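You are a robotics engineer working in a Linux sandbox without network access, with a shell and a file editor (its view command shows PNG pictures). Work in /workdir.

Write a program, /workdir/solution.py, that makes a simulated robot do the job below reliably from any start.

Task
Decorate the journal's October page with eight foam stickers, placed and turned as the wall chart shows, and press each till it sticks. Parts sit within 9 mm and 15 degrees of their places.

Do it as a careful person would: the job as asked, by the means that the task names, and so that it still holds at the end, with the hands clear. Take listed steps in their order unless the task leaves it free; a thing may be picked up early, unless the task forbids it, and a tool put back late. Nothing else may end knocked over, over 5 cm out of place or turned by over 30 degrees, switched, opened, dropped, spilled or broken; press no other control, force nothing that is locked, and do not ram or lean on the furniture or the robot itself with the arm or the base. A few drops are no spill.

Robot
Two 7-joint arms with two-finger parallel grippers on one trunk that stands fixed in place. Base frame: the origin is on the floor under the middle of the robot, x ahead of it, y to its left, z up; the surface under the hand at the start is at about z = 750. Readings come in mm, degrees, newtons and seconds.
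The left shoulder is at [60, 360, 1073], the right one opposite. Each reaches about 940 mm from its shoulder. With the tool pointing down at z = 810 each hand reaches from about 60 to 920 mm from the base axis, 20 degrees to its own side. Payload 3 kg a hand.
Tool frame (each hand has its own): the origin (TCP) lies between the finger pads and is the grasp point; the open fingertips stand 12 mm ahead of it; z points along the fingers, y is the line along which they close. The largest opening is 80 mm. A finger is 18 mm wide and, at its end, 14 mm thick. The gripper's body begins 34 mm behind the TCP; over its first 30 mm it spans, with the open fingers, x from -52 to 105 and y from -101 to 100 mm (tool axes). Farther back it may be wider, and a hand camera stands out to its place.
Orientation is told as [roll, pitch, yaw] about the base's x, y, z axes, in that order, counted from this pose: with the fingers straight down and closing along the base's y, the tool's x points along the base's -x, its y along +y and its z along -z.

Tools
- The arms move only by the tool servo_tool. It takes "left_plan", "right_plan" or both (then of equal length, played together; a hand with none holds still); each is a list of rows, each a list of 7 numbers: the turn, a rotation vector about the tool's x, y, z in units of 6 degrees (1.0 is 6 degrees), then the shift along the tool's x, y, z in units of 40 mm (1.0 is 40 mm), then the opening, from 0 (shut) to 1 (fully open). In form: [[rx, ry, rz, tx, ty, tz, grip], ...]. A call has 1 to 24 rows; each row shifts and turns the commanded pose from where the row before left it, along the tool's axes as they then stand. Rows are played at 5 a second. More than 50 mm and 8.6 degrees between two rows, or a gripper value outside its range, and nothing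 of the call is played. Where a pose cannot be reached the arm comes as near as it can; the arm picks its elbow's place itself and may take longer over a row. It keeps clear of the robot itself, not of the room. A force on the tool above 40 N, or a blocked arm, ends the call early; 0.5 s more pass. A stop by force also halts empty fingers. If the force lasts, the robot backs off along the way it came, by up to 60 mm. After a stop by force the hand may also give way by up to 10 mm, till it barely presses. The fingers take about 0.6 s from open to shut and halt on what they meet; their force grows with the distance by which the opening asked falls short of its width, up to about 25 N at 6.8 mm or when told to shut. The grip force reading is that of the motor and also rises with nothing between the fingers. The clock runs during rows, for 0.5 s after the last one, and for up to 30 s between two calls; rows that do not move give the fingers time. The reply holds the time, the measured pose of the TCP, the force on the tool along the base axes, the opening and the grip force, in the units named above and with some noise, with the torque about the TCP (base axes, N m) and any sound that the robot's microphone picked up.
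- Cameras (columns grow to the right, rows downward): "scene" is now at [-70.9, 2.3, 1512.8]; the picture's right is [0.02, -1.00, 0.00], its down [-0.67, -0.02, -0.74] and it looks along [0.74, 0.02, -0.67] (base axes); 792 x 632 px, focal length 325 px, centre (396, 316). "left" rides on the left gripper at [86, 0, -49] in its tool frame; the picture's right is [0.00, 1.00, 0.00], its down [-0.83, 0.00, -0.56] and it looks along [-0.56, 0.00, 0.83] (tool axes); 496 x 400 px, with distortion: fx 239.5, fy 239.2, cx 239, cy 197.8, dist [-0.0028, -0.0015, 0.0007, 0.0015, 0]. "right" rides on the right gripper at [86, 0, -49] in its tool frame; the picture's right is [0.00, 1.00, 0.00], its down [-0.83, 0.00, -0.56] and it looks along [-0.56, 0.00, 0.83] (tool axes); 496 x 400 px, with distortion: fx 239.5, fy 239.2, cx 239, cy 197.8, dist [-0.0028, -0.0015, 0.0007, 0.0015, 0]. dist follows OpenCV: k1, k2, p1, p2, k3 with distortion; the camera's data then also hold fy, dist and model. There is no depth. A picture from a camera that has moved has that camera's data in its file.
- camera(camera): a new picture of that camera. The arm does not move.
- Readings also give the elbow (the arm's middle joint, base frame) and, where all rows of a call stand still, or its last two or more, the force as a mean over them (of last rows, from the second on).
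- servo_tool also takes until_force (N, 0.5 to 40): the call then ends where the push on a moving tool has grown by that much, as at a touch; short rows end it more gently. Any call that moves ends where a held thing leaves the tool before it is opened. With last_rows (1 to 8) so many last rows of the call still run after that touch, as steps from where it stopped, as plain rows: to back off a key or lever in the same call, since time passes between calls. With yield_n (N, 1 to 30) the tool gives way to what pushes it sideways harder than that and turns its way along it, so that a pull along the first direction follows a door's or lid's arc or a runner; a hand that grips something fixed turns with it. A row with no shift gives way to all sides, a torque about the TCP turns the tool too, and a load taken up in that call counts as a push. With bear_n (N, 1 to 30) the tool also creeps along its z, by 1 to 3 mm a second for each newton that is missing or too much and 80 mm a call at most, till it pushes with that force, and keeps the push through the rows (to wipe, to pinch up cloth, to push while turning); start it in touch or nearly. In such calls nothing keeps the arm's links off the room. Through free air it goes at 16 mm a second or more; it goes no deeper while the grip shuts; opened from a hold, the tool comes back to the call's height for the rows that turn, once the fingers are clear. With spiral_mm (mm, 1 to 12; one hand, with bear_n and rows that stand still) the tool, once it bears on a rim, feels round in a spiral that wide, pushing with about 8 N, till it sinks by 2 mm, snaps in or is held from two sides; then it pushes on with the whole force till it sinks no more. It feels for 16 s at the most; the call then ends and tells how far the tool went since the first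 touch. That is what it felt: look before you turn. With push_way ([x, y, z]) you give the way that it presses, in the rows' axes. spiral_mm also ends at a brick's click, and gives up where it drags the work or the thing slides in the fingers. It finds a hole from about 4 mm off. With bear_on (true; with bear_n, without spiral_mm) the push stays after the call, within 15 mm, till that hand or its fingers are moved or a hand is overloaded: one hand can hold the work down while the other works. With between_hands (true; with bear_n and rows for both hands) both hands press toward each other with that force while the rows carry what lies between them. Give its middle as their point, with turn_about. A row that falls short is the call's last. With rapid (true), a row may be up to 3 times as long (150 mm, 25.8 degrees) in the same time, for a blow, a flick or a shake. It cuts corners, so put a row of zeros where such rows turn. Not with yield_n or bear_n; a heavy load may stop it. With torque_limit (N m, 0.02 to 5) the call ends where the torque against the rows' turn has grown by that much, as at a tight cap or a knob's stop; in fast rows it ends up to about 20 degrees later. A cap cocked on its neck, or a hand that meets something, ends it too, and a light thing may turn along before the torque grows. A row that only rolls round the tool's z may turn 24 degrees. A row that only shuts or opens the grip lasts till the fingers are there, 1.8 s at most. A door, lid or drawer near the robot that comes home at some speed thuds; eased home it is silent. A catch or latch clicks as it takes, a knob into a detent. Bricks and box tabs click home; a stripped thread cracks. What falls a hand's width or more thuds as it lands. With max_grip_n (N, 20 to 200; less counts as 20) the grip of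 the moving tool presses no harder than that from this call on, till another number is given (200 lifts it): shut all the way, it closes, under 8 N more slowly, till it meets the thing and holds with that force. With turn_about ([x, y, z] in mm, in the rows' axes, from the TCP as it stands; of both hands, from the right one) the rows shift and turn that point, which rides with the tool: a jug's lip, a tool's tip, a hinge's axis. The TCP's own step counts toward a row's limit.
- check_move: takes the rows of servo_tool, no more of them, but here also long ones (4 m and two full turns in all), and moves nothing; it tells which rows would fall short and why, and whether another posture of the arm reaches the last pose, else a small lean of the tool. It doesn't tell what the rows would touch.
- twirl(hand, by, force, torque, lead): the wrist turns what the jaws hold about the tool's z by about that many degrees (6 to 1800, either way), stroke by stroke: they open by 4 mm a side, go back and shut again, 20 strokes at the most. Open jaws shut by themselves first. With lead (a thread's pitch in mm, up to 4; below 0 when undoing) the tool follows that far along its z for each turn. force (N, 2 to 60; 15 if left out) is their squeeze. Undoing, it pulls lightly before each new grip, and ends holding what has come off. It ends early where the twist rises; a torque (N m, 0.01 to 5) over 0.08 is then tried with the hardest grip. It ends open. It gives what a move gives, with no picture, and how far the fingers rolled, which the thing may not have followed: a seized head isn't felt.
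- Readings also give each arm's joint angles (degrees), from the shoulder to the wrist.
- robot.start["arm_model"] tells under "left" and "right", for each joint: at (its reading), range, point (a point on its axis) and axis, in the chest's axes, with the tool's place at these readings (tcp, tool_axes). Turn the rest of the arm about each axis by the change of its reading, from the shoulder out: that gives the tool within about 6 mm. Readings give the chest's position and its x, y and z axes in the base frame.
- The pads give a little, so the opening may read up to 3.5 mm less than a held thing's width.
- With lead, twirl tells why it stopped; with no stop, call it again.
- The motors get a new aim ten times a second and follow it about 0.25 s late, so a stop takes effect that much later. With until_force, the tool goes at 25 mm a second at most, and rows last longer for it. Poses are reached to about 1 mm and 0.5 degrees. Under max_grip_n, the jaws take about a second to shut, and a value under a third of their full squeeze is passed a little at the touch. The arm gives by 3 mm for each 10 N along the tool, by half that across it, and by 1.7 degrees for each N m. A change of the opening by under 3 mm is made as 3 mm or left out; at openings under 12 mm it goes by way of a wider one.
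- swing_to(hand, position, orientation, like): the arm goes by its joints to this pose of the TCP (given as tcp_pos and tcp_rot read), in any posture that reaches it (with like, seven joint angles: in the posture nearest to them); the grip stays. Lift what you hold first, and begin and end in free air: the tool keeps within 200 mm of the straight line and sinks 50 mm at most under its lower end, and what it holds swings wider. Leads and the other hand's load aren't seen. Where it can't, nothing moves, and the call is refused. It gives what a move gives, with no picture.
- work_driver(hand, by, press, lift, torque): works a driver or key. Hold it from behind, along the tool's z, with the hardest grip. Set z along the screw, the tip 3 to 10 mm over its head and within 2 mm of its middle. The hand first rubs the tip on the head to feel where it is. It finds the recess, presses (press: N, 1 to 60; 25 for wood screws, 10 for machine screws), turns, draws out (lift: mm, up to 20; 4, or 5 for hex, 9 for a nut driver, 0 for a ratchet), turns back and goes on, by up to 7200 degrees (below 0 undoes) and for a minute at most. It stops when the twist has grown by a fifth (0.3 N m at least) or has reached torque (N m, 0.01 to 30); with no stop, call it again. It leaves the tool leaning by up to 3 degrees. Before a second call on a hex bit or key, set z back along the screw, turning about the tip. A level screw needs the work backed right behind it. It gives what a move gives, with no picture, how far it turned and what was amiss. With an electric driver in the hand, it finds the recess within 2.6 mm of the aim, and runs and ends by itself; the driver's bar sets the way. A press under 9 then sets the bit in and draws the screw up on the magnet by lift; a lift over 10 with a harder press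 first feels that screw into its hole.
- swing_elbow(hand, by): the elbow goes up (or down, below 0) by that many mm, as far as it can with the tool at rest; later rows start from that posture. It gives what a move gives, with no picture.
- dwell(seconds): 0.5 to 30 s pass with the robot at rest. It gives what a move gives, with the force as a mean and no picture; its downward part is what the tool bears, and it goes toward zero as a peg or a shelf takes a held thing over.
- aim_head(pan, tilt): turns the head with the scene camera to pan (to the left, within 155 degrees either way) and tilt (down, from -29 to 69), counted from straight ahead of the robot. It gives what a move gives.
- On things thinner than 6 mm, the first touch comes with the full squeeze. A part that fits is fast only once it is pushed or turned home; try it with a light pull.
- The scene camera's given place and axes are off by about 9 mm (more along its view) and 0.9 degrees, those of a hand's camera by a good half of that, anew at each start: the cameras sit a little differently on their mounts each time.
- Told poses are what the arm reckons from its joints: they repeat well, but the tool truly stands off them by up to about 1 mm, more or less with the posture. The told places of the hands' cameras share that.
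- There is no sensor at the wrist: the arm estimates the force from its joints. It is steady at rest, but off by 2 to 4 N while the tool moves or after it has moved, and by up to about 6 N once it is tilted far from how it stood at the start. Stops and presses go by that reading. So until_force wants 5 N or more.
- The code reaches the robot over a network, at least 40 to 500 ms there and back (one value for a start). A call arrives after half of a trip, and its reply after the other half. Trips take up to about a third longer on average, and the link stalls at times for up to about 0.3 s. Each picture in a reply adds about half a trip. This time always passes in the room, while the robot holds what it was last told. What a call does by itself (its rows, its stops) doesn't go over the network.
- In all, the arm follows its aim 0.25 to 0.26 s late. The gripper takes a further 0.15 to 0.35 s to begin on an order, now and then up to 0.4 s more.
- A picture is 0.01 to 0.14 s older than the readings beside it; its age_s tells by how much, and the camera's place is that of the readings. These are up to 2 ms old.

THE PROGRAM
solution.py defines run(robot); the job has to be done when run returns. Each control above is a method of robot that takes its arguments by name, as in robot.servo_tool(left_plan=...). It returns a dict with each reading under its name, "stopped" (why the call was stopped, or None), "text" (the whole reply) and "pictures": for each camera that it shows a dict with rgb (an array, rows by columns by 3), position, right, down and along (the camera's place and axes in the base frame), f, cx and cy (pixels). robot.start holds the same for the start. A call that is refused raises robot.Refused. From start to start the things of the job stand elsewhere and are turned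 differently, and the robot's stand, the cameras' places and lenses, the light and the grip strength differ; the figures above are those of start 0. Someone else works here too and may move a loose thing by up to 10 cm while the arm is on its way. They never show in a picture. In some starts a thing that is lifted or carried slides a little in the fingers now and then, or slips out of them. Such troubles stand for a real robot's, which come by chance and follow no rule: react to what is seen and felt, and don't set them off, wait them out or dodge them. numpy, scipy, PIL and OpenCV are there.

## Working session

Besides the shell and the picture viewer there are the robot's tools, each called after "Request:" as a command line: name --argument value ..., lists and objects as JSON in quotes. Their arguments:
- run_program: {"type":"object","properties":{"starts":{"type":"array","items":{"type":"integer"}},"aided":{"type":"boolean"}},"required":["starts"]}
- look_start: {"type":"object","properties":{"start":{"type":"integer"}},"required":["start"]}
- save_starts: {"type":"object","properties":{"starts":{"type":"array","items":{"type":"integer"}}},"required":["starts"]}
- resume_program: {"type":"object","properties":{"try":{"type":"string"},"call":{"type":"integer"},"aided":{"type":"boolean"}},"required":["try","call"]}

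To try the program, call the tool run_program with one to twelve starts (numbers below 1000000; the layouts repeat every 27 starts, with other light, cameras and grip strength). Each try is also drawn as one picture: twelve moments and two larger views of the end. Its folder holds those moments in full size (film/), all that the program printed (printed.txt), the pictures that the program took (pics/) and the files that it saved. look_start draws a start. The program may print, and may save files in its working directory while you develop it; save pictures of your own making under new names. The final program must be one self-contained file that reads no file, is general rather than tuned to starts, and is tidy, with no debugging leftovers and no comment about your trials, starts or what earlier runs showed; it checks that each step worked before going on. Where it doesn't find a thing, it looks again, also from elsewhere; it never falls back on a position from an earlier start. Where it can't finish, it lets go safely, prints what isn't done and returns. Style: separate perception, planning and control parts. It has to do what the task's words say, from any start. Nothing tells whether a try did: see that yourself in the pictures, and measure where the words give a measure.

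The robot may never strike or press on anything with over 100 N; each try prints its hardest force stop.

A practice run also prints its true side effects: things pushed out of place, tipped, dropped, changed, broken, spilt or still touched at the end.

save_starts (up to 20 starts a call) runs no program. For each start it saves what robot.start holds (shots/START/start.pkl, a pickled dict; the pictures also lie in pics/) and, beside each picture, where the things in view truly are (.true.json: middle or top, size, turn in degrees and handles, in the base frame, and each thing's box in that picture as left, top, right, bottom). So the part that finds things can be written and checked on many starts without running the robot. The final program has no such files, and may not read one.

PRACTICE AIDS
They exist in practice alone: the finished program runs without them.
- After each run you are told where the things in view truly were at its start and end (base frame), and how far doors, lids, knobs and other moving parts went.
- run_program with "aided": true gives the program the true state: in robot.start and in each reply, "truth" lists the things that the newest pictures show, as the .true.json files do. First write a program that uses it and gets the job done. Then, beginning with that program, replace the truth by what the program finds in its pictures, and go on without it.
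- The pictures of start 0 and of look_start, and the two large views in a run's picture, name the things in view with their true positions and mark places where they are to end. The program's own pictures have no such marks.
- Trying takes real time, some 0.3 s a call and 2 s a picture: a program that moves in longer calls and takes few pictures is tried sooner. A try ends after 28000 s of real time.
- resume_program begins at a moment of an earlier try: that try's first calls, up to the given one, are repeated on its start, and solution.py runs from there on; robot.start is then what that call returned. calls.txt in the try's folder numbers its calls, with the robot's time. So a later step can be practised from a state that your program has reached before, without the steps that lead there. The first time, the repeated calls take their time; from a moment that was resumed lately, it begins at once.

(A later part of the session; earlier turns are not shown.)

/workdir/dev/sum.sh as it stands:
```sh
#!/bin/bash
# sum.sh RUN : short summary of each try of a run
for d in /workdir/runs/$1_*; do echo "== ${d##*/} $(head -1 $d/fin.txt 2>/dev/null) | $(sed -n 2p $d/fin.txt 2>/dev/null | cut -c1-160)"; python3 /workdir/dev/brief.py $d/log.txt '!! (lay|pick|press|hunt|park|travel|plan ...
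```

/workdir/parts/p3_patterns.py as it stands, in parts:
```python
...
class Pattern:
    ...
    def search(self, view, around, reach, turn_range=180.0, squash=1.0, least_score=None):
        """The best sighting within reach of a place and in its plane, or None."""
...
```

```bash
cd /workdir && dev/sum.sh 024 150 16; cat dev/debug.py; cat dev/brief.py
```

```text
== 024_start1005 t 1158 moves [1, 2, 2, 1, 1, 2, 1, 1] | page moved [-18.1   0.6] 0.1  donut 0.1 ice l 0.1 macar 0.1 straw 0.0 cupca 0.0 chees 0.0
 118.5 c49 !! pick Failure the fingers didn't get hold of it
 132.0 c54 hunt ice cream
1030.5 c426 hunt chocolate cake
1084.0 c457 hunt chocolate cake
1137.9 c488 hunt chocolate cake
== 024_start1006 t 1028 moves [2, 2, 2, 1, 1, 2, 1, 2] | page moved [-18.7   0.1] -0.3  ice c 0.1 donut 0.2 ice l 0.1 macar 0.1 straw 0.1 cupca 0.2 chees 0.3 choco 2.8
== 024_start1007 t 824 moves [2, 1, 2, 2, 1, 2, 2, 1] | page moved [-17.2  -0.1] 0.1  ice c 0.1 donut 0.1 ice l 0.1 macar 0.0 straw 0.1 cupca 0.1 chees 0.0 choco 0.2
== 024_start1008 t 1367 moves [1, 1, 2, 1, 1, 6, 1, 1] | page moved [-16.7  -0.2] 0.3  donut 0.0 ice l 0.1 straw 0.0 chees 0.1 choco 1.0
 98.6 c50 !! pick Failure the fingers didn't get hold of it
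 109.8 c55 hunt ice cream
 326.1 c149 !! pick Failure the fingers didn't get hold of it
 337.1 c154 hunt macaron
 498.9 c230 !! pick Failure the fingers didn't get hold of it
 509.9 c235 hunt cupcake
 533.6 c249 !! pick Failure the fingers didn't get hold of it
 544.0 c254 hunt cupcake
 568.6 c269 !! pick Failure the fingers didn't get hold of it
 579.7 c275 hunt cupcake
 796.3 c378 !! lay Failure it slipped out of the fingers
 806.1 c384 hunt cupcake
 871.7 c413 !! hunt Impasse it wasn't found
 886.5 c422 hunt cupcake
 961.5 c456 !! hunt Impasse it wasn't found
1042.5 c501 !! press Failure it wasn't where it had been seen
== 024_start1009 t 2652 moves [2, 1, 2, 5, 1, 5, 1, 2] | page moved [-18.    0.2] -0.4  ice c 0.1 ice l 0.1 macar 0.1 straw 0.0 chees 0.0
 208.3 c103 !! lay Failure the left arm was stopped: stopped in row 8 (left hand): the held thing left the tool; the commanded pose is now the measure
 216.5 c108 hunt donut
 311.7 c153 !! hunt Impasse it wasn't found
 476.3 c226 !! lay Failure the left arm was stopped: stopped in row 14 (left hand): the held thing left the tool; the commanded pose is now the measur
 493.2 c233 hunt macaron
 547.4 c255 !! pick Failure a finger came down on something
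 574.0 c264 hunt macaron
 640.6 c286 !! pick Failure a finger came down on something
 659.5 c294 hunt macaron
 716.7 c315 !! pick Failure a finger came down on something
 744.5 c325 hunt macaron
 995.4 c432 !! pick Failure a finger came down on something
1012.3 c439 hunt cupcake
1026.3 c449 !! pick Failure the left arm was stopped: stopped in row 5 (left hand): the force on the tool passed its limit at 40 N (the readings are f
1042.0 c455 hunt cupcake
1066.0 c469 !! pick Failure a finger came down on something
== 024_start1010 t 1080 moves [2, 2, 2, 2, 1, 4, 1, 1] | page moved [-18.3  -0.3] 0.2  ice c 0.1 donut 0.1 ice l 0.1 macar 0.1 straw 0.0 cupca 0.1 chees 0.1 choco 0.1
 602.8 c269 !! pick Failure the fingers didn't get hold of it
 615.0 c276 hunt cupcake
 646.5 c292 !! pick Failure the fingers didn't get hold of it
 658.5 c299 hunt cupcake
1063.8 c507 hunt cheesecake
== 024_start1011 t 1082 moves [1, 2, 2, 1, 1, 2, 1, 1] | page moved [-19.3  -0.3] 0.4  donut 0.1 ice l 0.1 macar 0.0 straw 0.1 cupca 0.0 chees 0.0 choco 0.1
 115.2 c49 !! pick Failure the fingers didn't get hold of it
 128.2 c54 hunt ice cream
 947.1 c419 hunt chocolate cake
 968.8 c427 swing_home -> None left pose [ 585.3 569.6 1030.5 0. -0.2] F [0.7 0.3 1.6] open 79.8 asked 80.0 sq 0.0
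1013.5 c454 hunt chocolate cake
1061.3 c485 hunt chocolate cake
== 024_start1012 t 1507 moves [2, 2, 1, 2, 1, 7, 1, 1] | page moved [-20.1  -0.4] 0.0  ice c 0.1 donut 0.0 macar 0.0 straw 0.1 cupca 0.1 chees 0.1
 323.0 c147 !! lay Failure the right arm was stopped: stopped in row 18 (right hand): the held thing left the tool; the commanded pose is now the meas
 332.0 c152 hunt ice lolly
 421.3 c191 !! hunt Impasse it wasn't found
 662.3 c298 !! pick Failure the fingers didn't get hold of it
 674.2 c303 hunt cupcake
 707.6 c319 !! pick Failure the fingers didn't get hold of it
 717.4 c324 hunt cupcake
 743.1 c338 !! pick Failure the fingers didn't get hold of it
 753.7 c343 hunt cupcake
 774.8 c353 !! pick Failure it wasn't where it had been seen
 784.1 c358 hunt cupcake
 800.0 c362 swing_home -> None left pose [ 585.3 570.2 1030.9 0.2 -0.1] F [ 2.3 -0.8 3.1] open 79.9 asked 80.0 sq 0.0
 872.2 c394 hunt cheesecake
 938.6 c426 hunt ice lolly
1026.8 c463 !! hunt Impasse it wasn't found
1080.7 c488 hunt cupcake
== 024_start1013 t 1090 moves [1, 2, 3, 2, 1, 2, 1, 1] | page moved [-18.6   0.8] 0.2  donut 0.1 ice l 0.1 macar 0.0 straw 0.0 cupca 0.0 chees 0.0 choco 0.2
 107.8 c52 !! pick Failure the fingers didn't get hold of it
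 117.3 c57 hunt ice cream
 910.1 c431 hunt cheesecake
 958.7 c464 hunt chocolate cake
1011.1 c495 hunt chocolate cake
1063.7 c526 hunt chocolate cake
== 024_start1014 t 1019 moves [2, 2, 2, 1, 1, 2, 1, 1] | page moved [-19.1  -0.2] 0.4  ice c 0.1 donut 0.1 ice l 0.1 macar 0.1 straw 0.1 cupca 0.1 chees 0.1
== 024_start1015 t 1230 moves [2, 3, 1, 1, 1, 2, 1, 1] | page moved [-17.3  -0. ] 0.3  ice c 0.1 donut 0.1 macar 0.0 straw 0.1 cupca 0.1 chees 0.1 choco 0.2
 337.0 c162 !! lay Failure the left arm was stopped: stopped in row 22 (left hand): the held thing left the tool; the commanded pose is now the measur
 345.2 c167 hunt ice lolly
 434.6 c211 !! hunt Impasse it wasn't found
 763.8 c365 hunt ice lolly
 864.2 c410 !! hunt Impasse it wasn't found
 870.8 c413 hunt ice lolly
 991.5 c464 !! hunt Impasse it wasn't found
1152.9 c563 hunt ice lolly
1152.9 c563 !! hunt Impasse it wasn't found
1156.0 c566 hunt ice lolly
1156.0 c566 !! hunt Impasse it wasn't found
1159.2 c569 hunt ice lolly
1159.2 c569 !! hunt Impasse it wasn't found
1177.8 c586 hunt ice lolly
1177.8 c586 !! hunt Impasse it wasn't found
1181.0 c589 hunt ice lolly
== 024_start1016 t 925 moves [2, 1, 2, 2, 1, 2, 1, 1] | page moved [-17.3  -0. ] -0.1  ice c 0.0 donut 0.0 ice l 0.0 macar 0.0 straw 0.0 cupca 0.1 chees 0.0 choco 0.1


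# ---- development logging ----
import pickle, time, traceback
_LOG = open('log.txt', 'w')
_S = {'t': 0.0, 'truth': {}, 'fresh': {}, 'n': 0, 'depth': 0, 'job': None, 'calls': 0}
_NAMES = ['ice cream', 'donut', 'ice lolly', 'macaron', 'strawberry', 'cupcake', 'cheesecake', 'chocolate cake']
np.set_printoptions(linewidth=200, suppress=True, precision=1)
def _log(*a):
    print('%6.1f c%-4d' % (_S['t'], _S['calls']), '  ' * _S['depth'], *a, file=_LOG, flush=True)
def _name(k):
    j = _S['job']
    return _NAMES[j.stickers.index(k)] if j and k in j.stickers else '?'
def _fmt(v):
    if isinstance(v, Sticker): return _name(v)
    if isinstance(v, Place): return '(%.1f %.1f %.1f %.1f' % tuple(v[:4]) + (' lean %.0f %.0f)' % v[4:] if v.lean else ')')
    if isinstance(v, Arm): return v.hand
    if isinstance(v, np.record): return '<x%.1f y%.1f yaw%.0f t%.0f d%.1f o%.1f w%.1f c%.1f>' % tuple(v)
    if isinstance(v, np.recarray): return 'contacts'
    if isinstance(v, np.ndarray): return str(v) if v.size < 7 else 'arr'
    if isinstance(v, (float, np.floating)): return '%.2f' % v
    if isinstance(v, (tuple, list)): return '[' + ' '.join(map(_fmt, v[:8])) + ']'
    if isinstance(v, (View, Pattern, Obstacles)): return type(v).__name__
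    if isinstance(v, dict): return 'dict'
    return str(v)
def _trace(cls, name, enter=True, after=None):
    inner = getattr(cls, name)
    def outer(self, *a, **k):
        if enter: _log(name, *map(_fmt, a)); _S['depth'] += 1
        try:
            r = inner(self, *a, **k)
        except Exception as e:
            _log('!!', name, type(e).__name__, e); raise
        finally:
            if enter: _S['depth'] -= 1
        if after: _log(' ' + name, *([] if enter else map(_fmt, a)), '->', _fmt(r), after(self, r, *a))
        return r
    setattr(cls, name, outer)
def _true(k, place):
    t = _S['fresh'].get('foam %s sticker' % _name(k))
    if not t: return ''
    p = _tplace(k, t); a = _S['job'].arms[_S['job'].working]
    return 'TRUE %s tilt %s err(hand axes) %s %.0f' % (_fmt(p), t['tilt'], turned(place.xy - p.xy, -a.pose[3]), wrapped(place.turn - p.turn))
_DT = [-10, 0, 20, 0, 0, -20, 0, 20]
def _tplace(k, t):
    dt = _DT[_S['job'].stickers.index(k)]; o = turned(k.outline, dt)
    return Place(*(t['centre'][:2] - turned((o.min(0) + o.max(0)) / 2, t['yaw'] + 90)), t['centre'][2] + 2, wrapped(t['yaw'] + 90 + dt))
def _armstate(a): return '%s pose %s F %s open %.1f asked %.1f sq %.1f elbow %s' % (a.hand, a.pose, a.force, a.opening, a.asked_opening, a.squeeze, np.int32(a.joints))
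for _n in ('prepare', 'bring_to_goal', 'fasten', 'inspect', 'transfer', 'pick', 'lay', 'press', 'let_go', 'withdraw', 'hunt'): _trace(Job, _n)
_trace(Job, 'calibrate', False, lambda s, r, a: '%s bias %s' % (np.round(a.mount, 2), a.biases[-1]))
_trace(Job, 'locate', False, lambda s, r, k: 'off %s %s' % (_fmt(s.offset(k)), _true(k, r)))
_trace(Job, 'stickers_around', False, lambda s, r, p: len(r))
_trace(Job, 'confirm', False, lambda s, r, k, p: '')
_trace(Job, 'last_look', False, lambda s, r, a, k, l: _true(k, r))
_trace(Job, 'grip_as_held', False, lambda s, r, a, k, g: _true(k, hand_place(a.pose)))
_trace(Job, 'note_rack', False, lambda s, r, *a: '%s rails %s' % (_fmt(s.desk.rack.place), s.desk.rack.rails))
_trace(Job, 'note_page', False, lambda s, r, *a: '%s %s %s' % (s.working, _fmt(s.desk.page), [(t['centre'], t['yaw']) for n, t in _S['fresh'].items() if n == 'bullet journal']))
for _n in ('grip', 'press_down', 'feel_down', 'swing_home'): _trace(Arm, _n, False, lambda s, r, *a: _armstate(s))
_note, _look, _play, _init, _plan = Arm.note, Arm.look, Arm.play, Job.__init__, plan_transfer
def _n2(self, reply):
    _S['t'] = reply.get('t', _S['t']); _S['truth'].update({t['name']: t for t in reply.get('truth') or []}); _note(self, reply); self.elbow = reply[self.hand + '_elbow']
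Arm.note = _n2
def _p2(self, steps, **o):
    _S['calls'] += -(-len(steps) // 24)
    r = _play(self, steps, **o)
    if r and 'as was asked' not in r: _log('STOP', r[:70], _armstate(self))
    return r
Arm.play = _p2
def _l2(self):
    _S['calls'] += 1
    robot = self.robot
    class Tap:
        def camera(_, **k):
            r = robot.camera(**k); _S['fresh'] = {t['name']: t for t in r.get('truth') or []}; return r
    self.robot = Tap()
    try: v = _look(self)
    finally: self.robot = robot
    print(self.hand, self.biases[-1].round(2).tolist(), self.pose.round(0).tolist(), file=_BIAS, flush=True)
    return v
_BIAS = open('bias.txt', 'w')
Arm.look = _l2
def _i2(self, robot):
    _init(self, robot); _S['job'] = self
Job.__init__ = _i2
def plan_transfer(*a):
    r = _plan(*a); _log('plan', _fmt(r)); return r
import sys,re
# short log: plans, grips, failures
keep=('plan ','grip ','!!','STOP','grip_as_held','locate','last_look','confirm','hunt','press_down','note_rack')
pat=sys.argv[2] if len(sys.argv)>2 else None
t0,t1=(float(sys.argv[3]),float(sys.argv[4])) if len(sys.argv)>4 else (0,1e9)
for l in open(sys.argv[1]):
    t=float(l.split()[0])
    if not t0<=t<=t1: continue
    l=re.sub(r' +',' ',l.rstrip()); l=re.sub(r' elbow \[.*?\]','',l); l=l.replace('err(hand axes)','err')
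    if (pat and re.search(pat,l)) or (not pat and any(k in l for k in keep)): print(l[:200])
```

```bash
cd /workdir && for s in 1005 1008 1011 1013; do echo "=== $s"; python3 dev/brief.py runs/024_start$s/log.txt '.' 60 175 | head -24; done
```

```text
=== 1005
 69.1 c35 note_page View -> True None (606.5 226.7 757.0 -0.3) []
 80.0 c38 stickers_around [783.1 -80.6] -> dict 8
 80.0 c38 bring_to_goal ice cream 25.00
 94.5 c41 note_rack View (775.2 -70.6 778.0 7.3) -> None (777.5 -68.0 778.0 7.5) rails [-54.3 5.5 73.4]
 94.5 c41 locate ice cream -> (854.1 -63.7 782.0 -3.0) off [373.85 2.71] TRUE (853.9 -63.7 782.0 -3.0) tilt 0 err [-0.2 -0.1] 0
 94.5 c41 transfer ice cream 25.00
 94.5 c41 plan [[5.91 right <x-1.7 y-7.6 yaw54 t-25 d2.5 o51.8 w48.1 c3.4>] (542.3 191.0 761.0 -30.3)]
 94.5 c41 pick right ice cream <x-1.7 y-7.6 yaw54 t-25 d2.5 o51.8 w48.1 c3.4>
 105.1 c44 last_look right ice cream [7.00 12.00] -> (851.8 -65.0 782.0 -3.3) TRUE (853.9 -63.7 782.0 -3.0) tilt 0 err [-2.3 0.7] -0
 111.8 c46 feel_down [849.7 -72.5 791.2 50.7 -25. ] 11.00 -> False right pose [849.8 -72.4 791.1 50.6 -25.1] F [-0.1 -1. 0. ] open 61.4 asked 60.8 sq 0.1
 113.7 c47 STOP stopped in row 2 (right hand): the held thing left the tool; the comma right pose [849.8 -72.5 791.1 50.7 -25.1] F [ 0.1 -1.3 0. ] open 42.6 asked 42.1 sq 0.1
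 118.5 c49 grip 48.09 6.00 -> False right pose [849.9 -72.5 791.1 50.6 -25.1] F [ 0.1 -1.3 0.1] open 38.6 asked 38.9 sq 0.1
 118.5 c49 !! pick Failure the fingers didn't get hold of it
 118.5 c49 !! transfer Failure the fingers didn't get hold of it
 118.5 c49 let_go
 132.0 c54 note_rack View (777.5 -68.0 778.0 7.5) -> None (777.3 -67.8 778.0 7.7) rails [-54.3 5.5 73.4]
 132.0 c54 hunt ice cream
 145.1 c60 confirm ice cream (874.9 -56.9 767.4 2.2 lean -5 40) -> (874.7 -57.4 767.0 2.3 lean -5 41)
 145.1 c60 locate ice cream -> (874.7 -57.4 767.3 2.3 lean -5 41) off [378.36 2.55] TRUE (873.7 -57.5 769.0 1.0) tilt 42 err [-0.9 -0.5] 1
 145.1 c60 transfer ice cream 25.00
 145.1 c60 !! transfer Impasse no grip on it is within reach and clear of other things
 145.1 c60 let_go
 148.0 c61 bring_to_goal donut 25.00
 152.8 c64 note_rack View (777.3 -67.8 778.0 7.7) -> None (776.6 -68.5 778.0 7.5) rails [-54.3 5.5 73.4]
=== 1008
 63.5 c38 stickers_around [757.8 -80.4] -> dict 8
 63.5 c38 bring_to_goal ice cream 25.00
 77.1 c41 note_rack View (758.1 -74.7 778.0 19.2) -> None (762.0 -77.7 778.0 18.9) rails [-54.1 5.5 73.1]
 77.1 c41 locate ice cream -> (836.1 -57.8 782.0 8.5) off [362.43 8.42] TRUE (835.1 -53.1 782.0 9.0) tilt 0 err [-3.2 3.6] -1
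 77.1 c41 transfer ice cream 25.00
 77.1 c41 plan [[3.06 right <x-1.8 y-6.0 yaw60 t-20 d2.5 o48.2 w45.1 c1.9>] (543.9 192.7 761.0 0.0)]
 77.1 c41 pick right ice cream <x-1.8 y-6.0 yaw60 t-20 d2.5 o48.2 w45.1 c1.9>
 87.2 c45 last_look right ice cream [7.00 12.00] -> (833.6 -58.5 782.0 8.7) TRUE (835.1 -53.1 782.0 9.0) tilt 0 err [-5.6 -0.6] -0
 92.6 c47 feel_down [832.7 -64.7 790.9 68.7 -20. ] 11.00 -> False right pose [831.8 -64.2 790.6 68.8 -20.1] F [-2. 2.1 0.9] open 57.0 asked 57.2 sq 0.0
 94.5 c48 STOP stopped in row 5 (right hand): the held thing left the tool; the comma right pose [831.7 -64.3 790.7 68.8 -20.1] F [-2.1 2.2 0.5] open 38.2 asked 39.1 sq 0.1
 98.6 c50 grip 45.09 6.00 -> False right pose [831.7 -64.2 790.7 68.8 -20.1] F [-2.4 2.2 -0.4] open 35.2 asked 35.9 sq 0.0
 98.6 c50 !! pick Failure the fingers didn't get hold of it
 98.6 c50 !! transfer Failure the fingers didn't get hold of it
 98.6 c50 let_go
 109.8 c55 note_rack View (762.0 -77.7 778.0 18.9) -> None (760.7 -77.5 778.0 19.1) rails [-54.1 5.5 73.1]
 109.8 c55 hunt ice cream
 121.8 c62 confirm ice cream (852.9 -45.7 767.5 13.9 lean -13 38) -> (853.3 -44.5 764.5 13.5 lean -14 40)
 121.8 c62 locate ice cream -> (853.3 -44.5 767.7 13.5 lean -14 40) off [358.24 13.50] TRUE (851.9 -41.0 769.0 13.0) tilt 43 err [-2.6 2.7] 1
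 121.8 c62 transfer ice cream 25.00
 121.8 c62 !! transfer Impasse no grip on it is within reach and clear of other things
 121.8 c62 let_go
 123.7 c63 bring_to_goal donut 25.00
 126.5 c65 note_rack View (760.7 -77.5 778.0 19.1) -> None (761.0 -77.0 778.0 19.5) rails [-54.1 5.5 73.1]
 126.5 c65 locate donut -> (693.3 -48.1 782.0 18.5) off [270.44 18.51] TRUE (691.2 -44.0 782.0 19.0) tilt 0 err [-3.4 3. ] -0
=== 1011
 65.3 c35 note_page View -> True None (601.2 278.3 757.0 -0.2) []
 74.5 c37 stickers_around [747. -25.3] -> dict 8
 74.5 c37 bring_to_goal ice cream 25.00
 91.0 c40 note_rack View (742.5 -16.8 778.0 -2.4) -> None (744.0 -19.6 778.0 -2.5) rails [-54.2 5.3 73.6]
 91.0 c40 locate ice cream -> (820.1 -28.3 782.0 -13.0) off [376.43 12.81] TRUE (820.0 -28.2 782.0 -13.0) tilt 0 err [-0.1 0. ] -0
 91.0 c40 transfer ice cream 25.00
 91.0 c40 plan [[1.48 right <x-0.1 y-6.1 yaw60 t-14 d2.5 o51.3 w48.2 c0.6>] (537.1 242.5 761.0 -0.2)]
 91.0 c40 pick right ice cream <x-0.1 y-6.1 yaw60 t-14 d2.5 o51.3 w48.2 c0.6>
 102.7 c44 last_look right ice cream [7.00 12.00] -> (817.6 -29.0 782.0 -12.7) TRUE (820.0 -28.2 782.0 -13.0) tilt 0 err [-2.2 1.1] 0
 108.7 c46 feel_down [816.2 -34.9 790.3 47.3 -14. ] 11.00 -> False right pose [815.8 -34.8 791.2 47.4 -14. ] F [0.9 0.7 2.4] open 60.0 asked 60.3 sq 0.1
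 110.6 c47 STOP stopped in row 2 (right hand): the held thing left the tool; the comma right pose [815.8 -35.2 791.4 47.3 -14. ] F [0.8 0.2 1.7] open 42.3 asked 42.2 sq 0.1
 115.2 c49 grip 48.25 6.00 -> False right pose [815.9 -35.2 791.4 47.4 -14. ] F [1.3 0.1 1.1] open 39.4 asked 39.0 sq 0.0
 115.2 c49 !! pick Failure the fingers didn't get hold of it
 115.2 c49 !! transfer Failure the fingers didn't get hold of it
 115.2 c49 let_go
 128.2 c54 note_rack View (744.0 -19.6 778.0 -2.5) -> None (744.6 -19.6 778.0 -2.6) rails [-54.2 5.3 73.6]
 128.2 c54 hunt ice cream
 141.1 c60 confirm ice cream (841.9 -25.1 768.0 -8.1 lean 2 40) -> (842.1 -24.4 764.4 -8.2 lean 2 42)
 141.1 c60 locate ice cream -> (842.1 -24.4 767.4 -8.2 lean 2 42) off [381.86 8.01] TRUE (841.8 -25.0 769.0 -9.0) tilt 42 err [ 0.1 -0.6] 1
 141.1 c60 transfer ice cream 25.00
 141.1 c60 !! transfer Impasse no grip on it is within reach and clear of other things
 141.1 c60 let_go
 143.6 c61 bring_to_goal donut 25.00
 146.6 c63 note_rack View (744.6 -19.6 778.0 -2.6) -> None (744.3 -19.6 778.0 -2.4) rails [-54.2 5.3 73.6]
=== 1013
 68.3 c39 note_page View -> True None (603.4 331.7 757.0 0.3) []
 79.9 c42 stickers_around [780.2 9.4] -> dict 8
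 79.9 c42 bring_to_goal ice cream 25.00
 88.5 c44 note_rack View (776.7 19.2 778.0 2.0) -> None (776.4 18.5 778.0 1.9) rails [-55.1 5.7 74.1]
 88.5 c44 locate ice cream -> (853.3 15.8 782.0 -8.4) off [398.74 8.69] TRUE (853.8 16.2 782.0 -9.0) tilt 0 err [0.6 0.3] 1
 88.5 c44 transfer ice cream 25.00
 88.5 c44 plan [[11.11 left <x-1.1 y3.2 yaw150 t25 d2.5 o47.0 w44.0 c4.9>] (539.6 295.3 761.0 -59.7)]
 88.5 c44 pick left ice cream <x-1.1 y3.2 yaw150 t25 d2.5 o47.0 w44.0 c4.9>
 95.9 c47 last_look left ice cream [7.00 12.00] -> (852.7 16.2 782.0 -8.5) TRUE (853.8 16.2 782.0 -9.0) tilt 0 err [0.9 0.6] 0
 101.3 c49 feel_down [ 852. 19.6 791.2 -218.5 25. ] 11.00 -> False left pose [ 852.5 20.3 790.8 -218.6 24.9] F [-1.5 0.4 2. ] open 55.9 asked 56.0 sq 0.0
 103.4 c50 STOP stopped in row 4 (left hand): the held thing left the tool; the comman left pose [ 852.4 20.1 790.9 -218.7 25.3] F [-1.1 0.3 1.4] open 37.9 asked 38.0 sq 0.1
 107.8 c52 grip 43.97 6.00 -> False left pose [ 852.4 20.1 790.9 -218.7 25.3] F [-0.9 0.5 1.3] open 34.9 asked 34.8 sq 0.1
 107.8 c52 !! pick Failure the fingers didn't get hold of it
 107.8 c52 !! transfer Failure the fingers didn't get hold of it
 107.8 c52 let_go
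 117.3 c57 note_rack View (776.4 18.5 778.0 1.9) -> None (775.7 18.2 778.0 1.9) rails [-55.1 5.7 74.1]
 117.3 c57 hunt ice cream
 128.8 c63 confirm ice cream (881.0 10.6 767.5 -15.8) -> (881.8 10.7 761.5 -16.9 lean -1 18)
 128.8 c63 locate ice cream -> (881.8 10.7 761.0 -16.9 lean -1 18) off [416.42 17.26] TRUE (882.1 10.7 762.0 -17.0) tilt 18 err [0.3 0.1] 0
 128.8 c63 transfer ice cream 25.00
 128.8 c63 !! transfer Impasse no grip on it is within reach and clear of other things
 128.8 c63 let_go
 131.1 c64 bring_to_goal donut 25.00
 134.2 c66 note_rack View (775.7 18.2 778.0 1.9) -> None (776.9 18.6 778.0 2.1) rails [-55.1 5.7 74.1]
```

```bash
cd /workdir && cat > dev/grips.py <<'EOF'
import sys,re,glob
# every pick of some runs: sticker, source z, grip, outcome
rows=[]
for run in sys.argv[1:]:
  for d in sorted(glob.glob('/workdir/runs/%s_*'%run)):
    try: L=open(d+'/log.txt').read().split('\n')
    except: continue
    cur=None
    for l in L:
        m=re.search(r' pick (left|right) ([a-z ]+) (<.*>)',l)
        if m: cur=dict(d=d[-14:],t=l.split()[0],hand=m[1],name=m[2],grip=m[3],src='',res='ok',sq='',held=''); rows.append(cur); continue
        if cur is None: continue
        m=re.search(r'last_look .* -> \((.*?)\).*err\(hand axes\) (\[.*?\])',l)
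        if m and not cur['src']: cur['src']=m[1]; cur['err']=re.sub(' +',' ',m[2])
        m=re.search(r' grip .*open ([\d.]+) asked ([\d.]+) sq ([\d.]+)',l)
        if m: cur['sq']='%s/%s'%(m[1],m[3])
        m=re.search(r'grip_as_held .* -> (<.*?>)',l)
        if m: cur['held']=' '.join(m[1][1:].split()[:3])
        m=re.search(r'!! (pick|lay) \w+ (.*)',l)
        if m: cur['res']=m[1]+':'+m[2][-0:][:28]; cur=None
        elif 'bring_to_goal' in l or ' fasten' in l: cur=None
rows.sort(key=lambda r:(r['name'],float(r['src'].split()[2])<775 if r['src'] else 0,float(re.search(r'yaw(-?\d+)',r['grip'])[1])))
for r in rows: print(r['d'][:3]+r['d'][-5:],r['t'],r['name'][:6],r['hand'][0],r['grip'],' '.join(r['src'].split()[2:]),r.get('err',''),r['sq'],'|',r['held'],'|',r['res'])
EOF
python3 dev/grips.py 023 024 > /tmp/g.txt; wc -l /tmp/g.txt; grep -E 'ice c|ice l' /tmp/g.txt | cut -c1-170
```

```text
200 /tmp/g.txt
/02t1005 94.5 ice cr r <x-1.7 y-7.6 yaw54 t-25 d2.5 o51.8 w48.1 c3.4> 782.0 -3.3 [-2.3 0.7] 38.6/0.1 |  | pick:the fingers didn't get hold 
/02t1014 92.1 ice cr r <x-1.6 y-7.7 yaw54 t-25 d2.5 o52.0 w48.4 c3.0> 782.0 -4.3 [1.4 0.3] 43.2/3.2 | x-1.6 y-7.7 yaw54 | ok
/02t1001 69.0 ice cr r <x-0.6 y-4.4 yaw60 t-25 d2.5 o48.6 w45.5 c2.5> 782.0 -11.6 [-0.4 -0.6] 41.0/6.4 | x-0.6 y-4.4 yaw60 | ok
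/02t1002 77.5 ice cr r <x-1.5 y-5.6 yaw60 t-25 d2.5 o47.9 w44.9 c2.8> 782.0 -9.5 [0.4 0.9] 40.4/5.6 | x-1.5 y-5.6 yaw60 | ok
/02t1006 89.7 ice cr r <x-1.2 y-4.6 yaw60 t-20 d2.5 o48.1 w45.1 c1.7> 782.0 -7.8 [-1.4 -0.3] 40.0/5.5 | x-1.2 y-4.6 yaw60 | ok
/02t1008 77.1 ice cr r <x-1.8 y-6.0 yaw60 t-20 d2.5 o48.2 w45.1 c1.9> 782.0 8.7 [-5.6 -0.6] 35.2/0.0 |  | pick:the fingers didn't get hold 
/02t1011 91.0 ice cr r <x-0.1 y-6.1 yaw60 t-14 d2.5 o51.3 w48.2 c0.6> 782.0 -12.7 [-2.2 1.1] 39.4/0.0 |  | pick:the fingers didn't get hold 
/02t1015 88.6 ice cr r <x1.0 y-4.1 yaw60 t-20 d2.5 o51.4 w48.2 c1.5> 782.0 -12.9 [-2.1 1.1] 42.5/3.9 | x1.0 y-4.1 yaw60 | ok
/02t1004 70.1 ice cr r <x-3.7 y-3.5 yaw90 t-14 d5.0 o48.0 w45.0 c-0.2> 782.0 -9.8 [-1.8 0. ] 40.3/4.7 | x-2.0 y2.0 yaw89 | ok
/02t1007 80.0 ice cr r <x-3.6 y-5.0 yaw90 t-14 d5.0 o48.9 w45.9 c0.0> 782.0 -12.5 [-2.7 -0.7] 41.8/3.3 | x-3.0 y1.0 yaw89 | ok
/02t1010 85.6 ice cr r <x-3.6 y-3.5 yaw90 t-14 d5.0 o49.0 w45.8 c-0.1> 782.0 -21.2 [ 0. -0.7] 41.0/5.1 | x-2.6 y4.2 yaw94 | ok
/02t1012 87.5 ice cr r <x-3.4 y-3.5 yaw90 t-14 d5.0 o48.5 w45.5 c-0.1> 782.0 -6.4 [2.1 0.2] 40.0/5.0 | x-3.3 y2.3 yaw89 | ok
/02t1016 84.0 ice cr r <x-3.6 y-4.1 yaw90 t-8 d5.0 o49.0 w45.9 c-0.5> 782.0 -10.8 [-0.9 -0.2] 40.8/6.7 | x-2.4 y2.5 yaw92 | ok
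/02t1013 88.5 ice cr l <x-1.1 y3.2 yaw150 t25 d2.5 o47.0 w44.0 c4.9> 782.0 -8.5 [0.9 0.6] 34.9/0.1 |  | pick:the fingers didn't get hold 
/02t1009 84.3 ice cr l <x-2.1 y4.1 yaw324 t-25 d2.5 o47.9 w44.9 c5.4> 782.0 -16.3 [1.4 1.2] 38.7/2.9 | x-2.1 y4.1 yaw324 | ok
/02t1007 136.5 ice cr l <x-0.4 y-3.3 yaw240 t0 d0.0 o45.2 w45.1 c0.7> 761.0 -0.8 [ 1.7 -0.2] 42.5/3.2 | x-0.2 y-5.3 yaw-118 | ok
/02t1010 134.1 ice cr l <x-0.4 y-3.3 yaw240 t0 d0.0 o45.6 w45.5 c0.7> 761.0 -0.3 [ 1.3 -1.7] 42.2/4.7 | x0.3 y-4.8 yaw-119 | ok
/02t1012 138.0 ice cr l <x-0.3 y-3.3 yaw240 t0 d0.0 o45.4 w45.2 c0.7> 761.0 -1.7 [-0.9 0.1] 41.8/4.3 | x-0.1 y-4.6 yaw-120 | ok
/02t1016 132.5 ice cr l <x-0.3 y-3.3 yaw240 t0 d0.0 o45.2 w45.2 c0.7> 761.0 -1.0 [2.8 1.2] 41.1/6.2 | x-0.2 y-5.7 yaw-122 | ok
/02t1002 125.3 ice cr l <x-3.5 y-3.0 yaw270 t0 d0.0 o45.5 w45.4 c0.6> 761.0 -60.1 [-0.2 1.1] 40.8/5.1 | x-2.1 y-5.0 yaw-89 | ok
/02t1004 115.9 ice cr l <x-3.7 y-1.5 yaw270 t0 d0.0 o45.0 w45.0 c0.3> 761.0 -0.7 [-0.4 1. ] 41.6/2.9 | x-2.5 y-1.8 yaw-90 | ok
/02t1006 144.3 ice cr l <x-3.4 y-1.5 yaw270 t0 d0.0 o45.5 w45.5 c0.4> 761.0 -1.3 [-0.4 0.4] 41.2/3.7 | x-2.3 y-1.4 yaw-90 | ok
/02t1009 141.9 ice cr l <x-3.5 y-3.0 yaw270 t0 d0.0 o45.5 w45.4 c0.4> 761.0 -60.0 [-0.4 0.4] 41.6/2.2 | x-2.5 y-6.1 yaw-83 | ok
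/02t1001 112.8 ice cr l <x-2.9 y-4.8 yaw276 t0 d0.0 o46.4 w46.3 c0.5> 761.0 -59.7 [1.4 0.6] 41.9/3.5 | x-2.2 y-5.6 yaw-84 | ok
/02t1014 150.9 ice cr l <x-3.0 y-3.3 yaw276 t0 d0.0 o47.4 w47.3 c0.4> 761.0 26.8 [ 0.8 -1.2] 42.2/2.9 | x-2.8 y-3.4 yaw-85 | ok
/02t1015 139.9 ice cr l <x-2.9 y-1.8 yaw276 t0 d0.0 o46.7 w46.7 c0.3> 761.0 -0.0 [0.5 0.2] 42.2/2.4 | x-2.6 y-2.4 yaw-84 | ok
/02t1001 272.9 ice lo r <x0.3 y-2.1 yaw54 t0 d5.0 o35.0 w32.0 c-0.9> 782.0 18.7 [-1. -1.] 27.0/6.2 | x-0.3 y-3.0 yaw54 | ok
/02t1004 269.5 ice lo r <x1.1 y-0.6 yaw60 t0 d5.0 o35.3 w32.2 c-0.6> 782.0 19.8 [-1.2 0.2] 27.5/4.0 | x-0.3 y-2.5 yaw59 | ok
/02t1005 272.3 ice lo r <x-1.7 y-5.5 yaw60 t-8 d5.0 o35.4 w32.3 c0.1> 782.0 27.0 [-1.1 1.1] 27.8/5.7 | x-1.9 y-5.7 yaw60 | ok
/02t1006 316.0 ice lo r <x-0.0 y-3.0 yaw60 t-8 d5.0 o35.5 w32.4 c-0.6> 782.0 21.5 [-1.9 -0.5] 27.6/4.1 | x-0.1 y-2.1 yaw57 | ok
/02t1008 186.8 ice lo r <x1.2 y-0.7 yaw60 t0 d5.0 o35.4 w32.4 c-0.2> 782.0 38.8 [-4.8 0.7] 27.5/4.1 | x4.1 y2.7 yaw55 | ok
/02t1010 300.2 ice lo r <x1.1 y-0.6 yaw60 t0 d5.0 o35.1 w32.1 c-0.9> 782.0 8.6 [-0.3 -1.3] 27.2/6.3 | x1.1 y-0.8 yaw61 | ok
/02t1012 289.9 ice lo r <x1.0 y-0.6 yaw60 t0 d5.0 o35.3 w32.3 c-0.4> 782.0 23.5 [1.5 0.6] 27.4/4.8 |  | lay:the right arm was stopped: s
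/02t1014 317.8 ice lo r <x0.5 y-1.6 yaw60 t-8 d5.0 o35.0 w32.0 c-0.5> 782.0 25.2 [ 0.3 -1.6] 27.0/6.1 | x0.9 y-0.4 yaw63 | ok
/02t1016 246.1 ice lo r <x1.2 y-0.7 yaw60 t0 d5.0 o35.1 w32.2 c-0.7> 782.0 19.2 [-0.9 -1. ] 27.6/5.6 | x1.0 y0.4 yaw61 | ok
/02t1002 379.9 ice lo r <x-1.5 y0.8 yaw120 t8 d0.0 o27.8 w27.8 c0.3> 780.8 20.8 [ 1. -0.2] 23.6/4.3 | x-1.6 y1.9 yaw120 | ok
/02t1011 260.6 ice lo l <x-1.2 y-4.2 yaw234 t8 d5.0 o35.0 w32.0 c-0.8> 782.0 16.7 [ 0.5 -0. ] 27.3/5.4 | x-1.2 y-4.3 yaw-126 | ok
/02t1007 224.7 ice lo l <x0.4 y-2.0 yaw240 t0 d5.0 o35.2 w32.2 c-0.9> 782.0 17.4 [2.1 0.2] 27.8/3.8 | x-1.1 y-4.2 yaw-119 | ok
/02t1009 317.8 ice lo l <x1.2 y-0.7 yaw240 t0 d5.0 o35.0 w32.0 c-1.0> 782.0 12.9 [1.1 0.3] 27.3/4.0 | x0.3 y-1.3 yaw-119 | ok
/02t1013 231.5 ice lo l <x1.2 y-0.7 yaw240 t0 d5.0 o35.5 w32.6 c-0.7> 782.0 21.2 [ 1.2 -0.5] 28.1/4.7 | x1.1 y-0.7 yaw-118 | ok
/02t1015 315.5 ice lo l <x1.1 y-0.6 yaw240 t0 d5.0 o35.3 w32.3 c-0.3> 782.0 17.0 [0.7 0.4] 27.5/5.1 |  | lay:the left arm was stopped: st
/02t1013 279.3 ice lo l <x-2.3 y3.1 yaw282 t-25 d0.0 o32.2 w28.9 c7.1> 761.0 -57.9 [1.3 0.1] 24.9/2.7 | x-2.3 y3.1 yaw282 | ok
/02t1002 434.5 ice lo l <x-2.6 y2.9 yaw288 t-25 d0.0 o30.7 w28.6 c6.0> 761.0 -30.7 [0.7 1.6] 24.4/3.6 | x-2.6 y2.9 yaw288 | ok
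/02t1001 327.1 ice lo l <x-2.8 y2.6 yaw294 t-25 d0.0 o29.0 w28.3 c4.1> 761.0 -60.5 [ 2.4 -0.3] 24.4/3.6 | x-2.8 y2.6 yaw294 | ok
/02t1002 484.4 ice lo l <x-2.6 y2.7 yaw294 t-25 d0.0 o28.9 w28.0 c4.2> 761.0 -12.3 [1.3 1.5] 23.6/4.1 | x-2.6 y2.7 yaw294 | ok
/02t1004 323.0 ice lo l <x-2.6 y2.7 yaw294 t-25 d0.0 o28.6 w27.8 c4.2> 761.0 -30.0 [-0.7 1.6] 23.5/3.9 | x-2.6 y2.7 yaw294 | ok
/02t1005 337.1 ice lo l <x-2.8 y2.6 yaw294 t-25 d0.0 o28.5 w28.0 c3.8> 761.0 -0.7 [ 1.7 -0.4] 23.7/5.3 | x-2.8 y2.6 yaw294 | ok
/02t1006 376.0 ice lo l <x-2.5 y2.7 yaw294 t-25 d0.0 o28.6 w27.7 c4.4> 761.0 -30.1 [-0.4 -0.1] 24.0/3.3 | x-2.5 y2.7 yaw294 | ok
/02t1007 265.6 ice lo l <x-2.6 y2.7 yaw294 t-25 d0.0 o28.6 w27.8 c4.3> 761.0 2.2 [ 2.6 -0.6] 24.8/2.3 | x-2.6 y2.7 yaw294 | ok
/02t1008 245.7 ice lo l <x-2.0 y1.3 yaw294 t-25 d0.0 o28.9 w28.1 c4.2> 761.0 -31.1 [1.4 0.4] 23.3/4.1 | x-2.0 y1.3 yaw294 | ok
/02t1009 385.1 ice lo l <x-1.9 y1.3 yaw294 t-25 d0.0 o28.5 w27.7 c4.1> 761.0 -16.4 [0.5 0.9] 24.2/2.9 | x-1.9 y1.3 yaw294 | ok
/02t1010 356.8 ice lo l <x-2.6 y2.7 yaw294 t-25 d0.0 o28.9 w27.9 c4.3> 761.0 -29.1 [ 0. -1.4] 24.3/3.5 | x-2.6 y2.7 yaw294 | ok
/02t1011 312.6 ice lo l <x-2.0 y1.3 yaw294 t-25 d0.0 o28.7 w28.0 c4.0> 761.0 -0.5 [ 0.6 -0.3] 24.1/4.3 | x-2.0 y1.3 yaw294 | ok
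/02t1013 322.9 ice lo l <x-2.6 y2.7 yaw294 t-25 d0.0 o28.6 w27.8 c4.2> 761.0 -14.3 [ 1.5 -0.1] 23.9/3.6 | x-2.6 y2.7 yaw294 | ok
/02t1016 302.5 ice lo l <x-2.6 y2.7 yaw294 t-25 d0.0 o28.6 w27.8 c4.2> 761.0 -60.2 [3. 0.7] 24.6/3.8 | x-2.6 y2.7 yaw294 | ok
/02t1014 381.3 ice lo l <x-1.0 y-0.0 yaw300 t-25 d0.0 o27.6 w27.4 c3.1> 761.0 2.6 [ 1.1 -0.9] 23.5/4.5 | x-1.0 y-0.0 yaw300 | ok
```

```bash
cd /workdir && cat > dev/errs.py <<'EOF'
import sys,re,glob,numpy as np
np.set_printoptions(precision=1,suppress=True)
for run in sys.argv[1:]:
  for d in sorted(glob.glob('/workdir/runs/%s_*'%run)):
    try: T=open(d+'/log.txt').read()
    except: continue
    for h in ('left','right'):
        c=re.search(r'calibrate %s -> None (\[.*?\]) bias (\[.*?\])'%h,T)
        E=[[float(x) for x in m[2].split()] for m in re.finditer(r'last_look %s .* -> \((.*?)\).*err\(hand axes\) \[(.*?)\]'%h,T)]
        if c and E: print(d[-4:],h[0],re.sub(' +',' ',c[1]),len(E),np.median(E,0),np.std(E,0))
EOF
python3 dev/errs.py 023 024; grep -vE 'ice c|ice l' /tmp/g.txt | grep -v '| ok' | cut -c1-170
```

```text
1001 l [3.6 0.8 1.2 0.4] 11 [ 1.5 -0.4] [0.5 0.5]
1001 r [ 6.2 6. -4.3 0. ] 9 [-0.6 -0.8] [0.5 0.4]
1002 l [-1.5 -1.1 0.4 -0.2] 12 [1.5 1.5] [0.8 0.2]
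1002 r [ 1.5 0. -2.3 0.2] 10 [0.3 0.2] [0.9 0.4]
1004 l [ 0.7 -1.9 3. 0.4] 11 [0.3 1.7] [0.7 0.4]
1004 r [ 2.8 -0.3 -0.6 0.1] 9 [-1.2  0. ] [0.5 0.3]
1005 l [-5.8 3.9 3.3 0.2] 10 [1.7 0.4] [0.4 0.5]
1005 r [-0.2 4.4 4. -0.5] 8 [-1.1  0.5] [0.8 0.5]
1006 l [-3. 0.1 5.8 0.1] 11 [-0.4  0.4] [0.5 0.6]
1006 r [-0.8 1.5 1.4 -0.1] 10 [-1.1 -0. ] [0.7 0.6]
1007 l [ 8.5 -0.6 -2.1 0.5] 19 [ 1.6 -0.4] [0.7 0.4]
1007 r [-5.1 0.9 -2.7 -0.3] 2 [-3.1 -0.8] [0.4 0.2]
1008 l [-1.2 6. 1.4 -0.2] 9 [1.1 0.4] [0.5 0.5]
1008 r [-3.8 -9.1 -5.7 -0. ] 10 [-4.3  0.5] [0.7 0.7]
1009 l [-7.7 3.3 6.1 -0.4] 25 [0.9 0.5] [1.  0.6]
1010 l [-1. -0.9 4.2 0.4] 13 [-0.2 -0.5] [0.6 0.7]
1010 r [ 7.7 0.1 -9.3 -0.2] 10 [-0.2 -0.8] [0.6 0.4]
1011 l [-10.6 4.4 3.9 0.2] 15 [ 0.7 -0.4] [0.7 0.6]
1011 r [ 4.6 0.9 -3.2 0.3] 3 [-0.8  0.4] [0.8 0.6]
1012 l [-2. -2.6 -6. 0.1] 15 [0.6 0.8] [0.7 0.6]
1012 r [ 2.6 0.2 -3.5 0. ] 8 [ 1.6 -0.4] [0.4 0.7]
1013 l [ 2.5 -2.3 0.1 0.7] 20 [1.  0.1] [0.5 0.5]
1014 l [-6.7 1.6 4.8 -0.2] 13 [ 1.4 -0.7] [0.6 0.3]
1014 r [ 4. 4.5 -8.2 -0.7] 7 [ 0.5 -1.2] [0.8 0.7]
1015 l [ 3.3 -3.7 -5.9 0.5] 16 [ 0.6 -0.1] [0.4 0.5]
1015 r [-2.4 1.9 1.7 0.2] 3 [-0.9  1.1] [1. 1.]
1016 l [ 2.8 -0.2 -1.8 0.5] 11 [ 2.8 -0.7] [0.6 0.8]
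1016 r [ 4.3 2.4 -4.6 -0.3] 9 [-0.9 -0.5] [0.4 0.5]
/02t1010 579.3 cupcak r <x0.2 y0.1 yaw108 t0 d5.0 o33.6 w30.6 c-1.1> 782.0 -30.8 [-0.3 -0.6] 21.8/18.1 |  | pick:the fingers didn't get hold 
/02t1010 624.9 cupcak r <x0.3 y-0.3 yaw108 t8 d5.0 o33.5 w30.6 c-1.0> 782.0 -31.2 [-0.3 -0.9] 22.1/17.9 |  | pick:the fingers didn't get hold 
/02t1012 761.7 cupcak l <x-3.7 y4.8 yaw318 t0 d0.0 o37.3 w32.7 c1.5>    |  | pick:it wasn't where it had been 
/02t1008 477.1 cupcak r <x-0.8 y-7.8 yaw66 t-8 d0.0 o34.0 w33.9 c3.1> 761.0 -0.7 [-4.3 -0.7] 28.1/0.1 |  | pick:the fingers didn't get hold 
/02t1008 516.4 cupcak r <x-0.2 y-6.5 yaw66 t0 d0.0 o34.0 w34.0 c2.9> 761.0 28.8 [-4.3 -0.2] 25.3/0.2 |  | pick:the fingers didn't get hold 
/02t1008 550.5 cupcak r <x-0.8 y-7.8 yaw66 t-8 d0.0 o34.0 w33.9 c3.1> 761.0 64.8 [-4.2 0.9] 25.9/0.0 |  | pick:the fingers didn't get hold 
/02t1008 772.1 cupcak l <x1.1 y-3.6 yaw66 t20 d0.0 o34.0 w34.0 c4.4> 761.0 -1.7 [ 2.3 -0.7] 29.0/2.9 |  | lay:it slipped out of the finger
/02t1012 642.1 cupcak r <x-0.8 y-7.8 yaw66 t-8 d0.0 o34.0 w33.9 c3.0> 761.0 1.0 [1.2 0.7] 25.2/0.7 |  | pick:the fingers didn't get hold 
/02t1009 1048.7 cupcak l <x-0.0 y-7.8 yaw72 t-8 d0.0 o34.6 w34.3 c1.7> 761.0 -10.0 [ 1.5 -1.1]  |  | pick:a finger came down on someth
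/02t1012 681.8 cupcak l <x-0.2 y-6.5 yaw246 t0 d0.0 o34.0 w33.9 c2.8> 761.0 46.2 [0.4 1.1] 25.2/0.1 |  | pick:the fingers didn't get hold 
/02t1012 725.2 cupcak l <x-0.8 y-7.8 yaw246 t8 d0.0 o34.0 w33.9 c2.9> 761.0 116.0 [1.7 0.5] 25.2/0.0 |  | pick:the fingers didn't get hold 
/02t1009 981.4 cupcak l <x0.4 y-6.4 yaw252 t0 d0.0 o34.6 w34.4 c1.5> 761.0 -1.0 [0.3 0.7]  |  | pick:a finger came down on someth
/02t1009 1019.0 cupcak l <x-0.0 y-7.8 yaw252 t8 d0.0 o34.6 w34.3 c1.6> 761.0 1.7 [0.6 1.2]  |  | pick:the left arm was stopped: st
/02t1009 1086.0 cupcak l <x0.4 y-6.4 yaw252 t0 d0.0 o34.6 w34.4 c1.5> 761.0 -10.3 [0.1 0.8]  |  | pick:a finger came down on someth
/02t1002 198.0 donut r <x0.1 y-1.6 yaw114 t0 d0.0 o28.8 w28.8 c0.2> 784.1 0.9 [-1.7 0.2] 24.8/3.3 |  | lay:the right arm was stopped: s
/02t1009 183.4 donut l <x2.4 y-1.8 yaw324 t8 d0.0 o29.9 w29.9 c0.8> 782.0 -7.6 [1. 1.] 26.5/2.6 |  | lay:the left arm was stopped: st
/02t1009 446.6 macaro l <x1.1 y0.1 yaw0 t-14 d0.0 o23.5 w23.5 c1.0> 782.0 -6.4 [1.9 0.1] 20.5/3.8 |  | lay:the left arm was stopped: st
/02t1008 299.3 macaro r <x-1.3 y-2.9 yaw60 t-20 d2.5 o45.6 w42.5 c4.3> 782.0 19.1 [-4.8 0.5] 33.5/0.0 |  | pick:the fingers didn't get hold 
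/02t1009 517.9 macaro l <x2.1 y4.0 yaw66 t8 d0.0 o43.1 w43.0 c2.1> 754.0 87.5 [1.2 0.4]  |  | pick:a finger came down on someth
/02t1009 688.3 macaro l <x0.4 y0.2 yaw66 t14 d0.0 o43.0 w43.0 c2.5> 754.0 89.1 [ 0.9 -0.1]  |  | pick:a finger came down on someth
/02t1009 614.0 macaro l <x2.1 y4.0 yaw246 t-8 d0.0 o43.1 w43.0 c2.2> 754.0 90.0 [1.9 0.1]  |  | pick:a finger came down on someth
```

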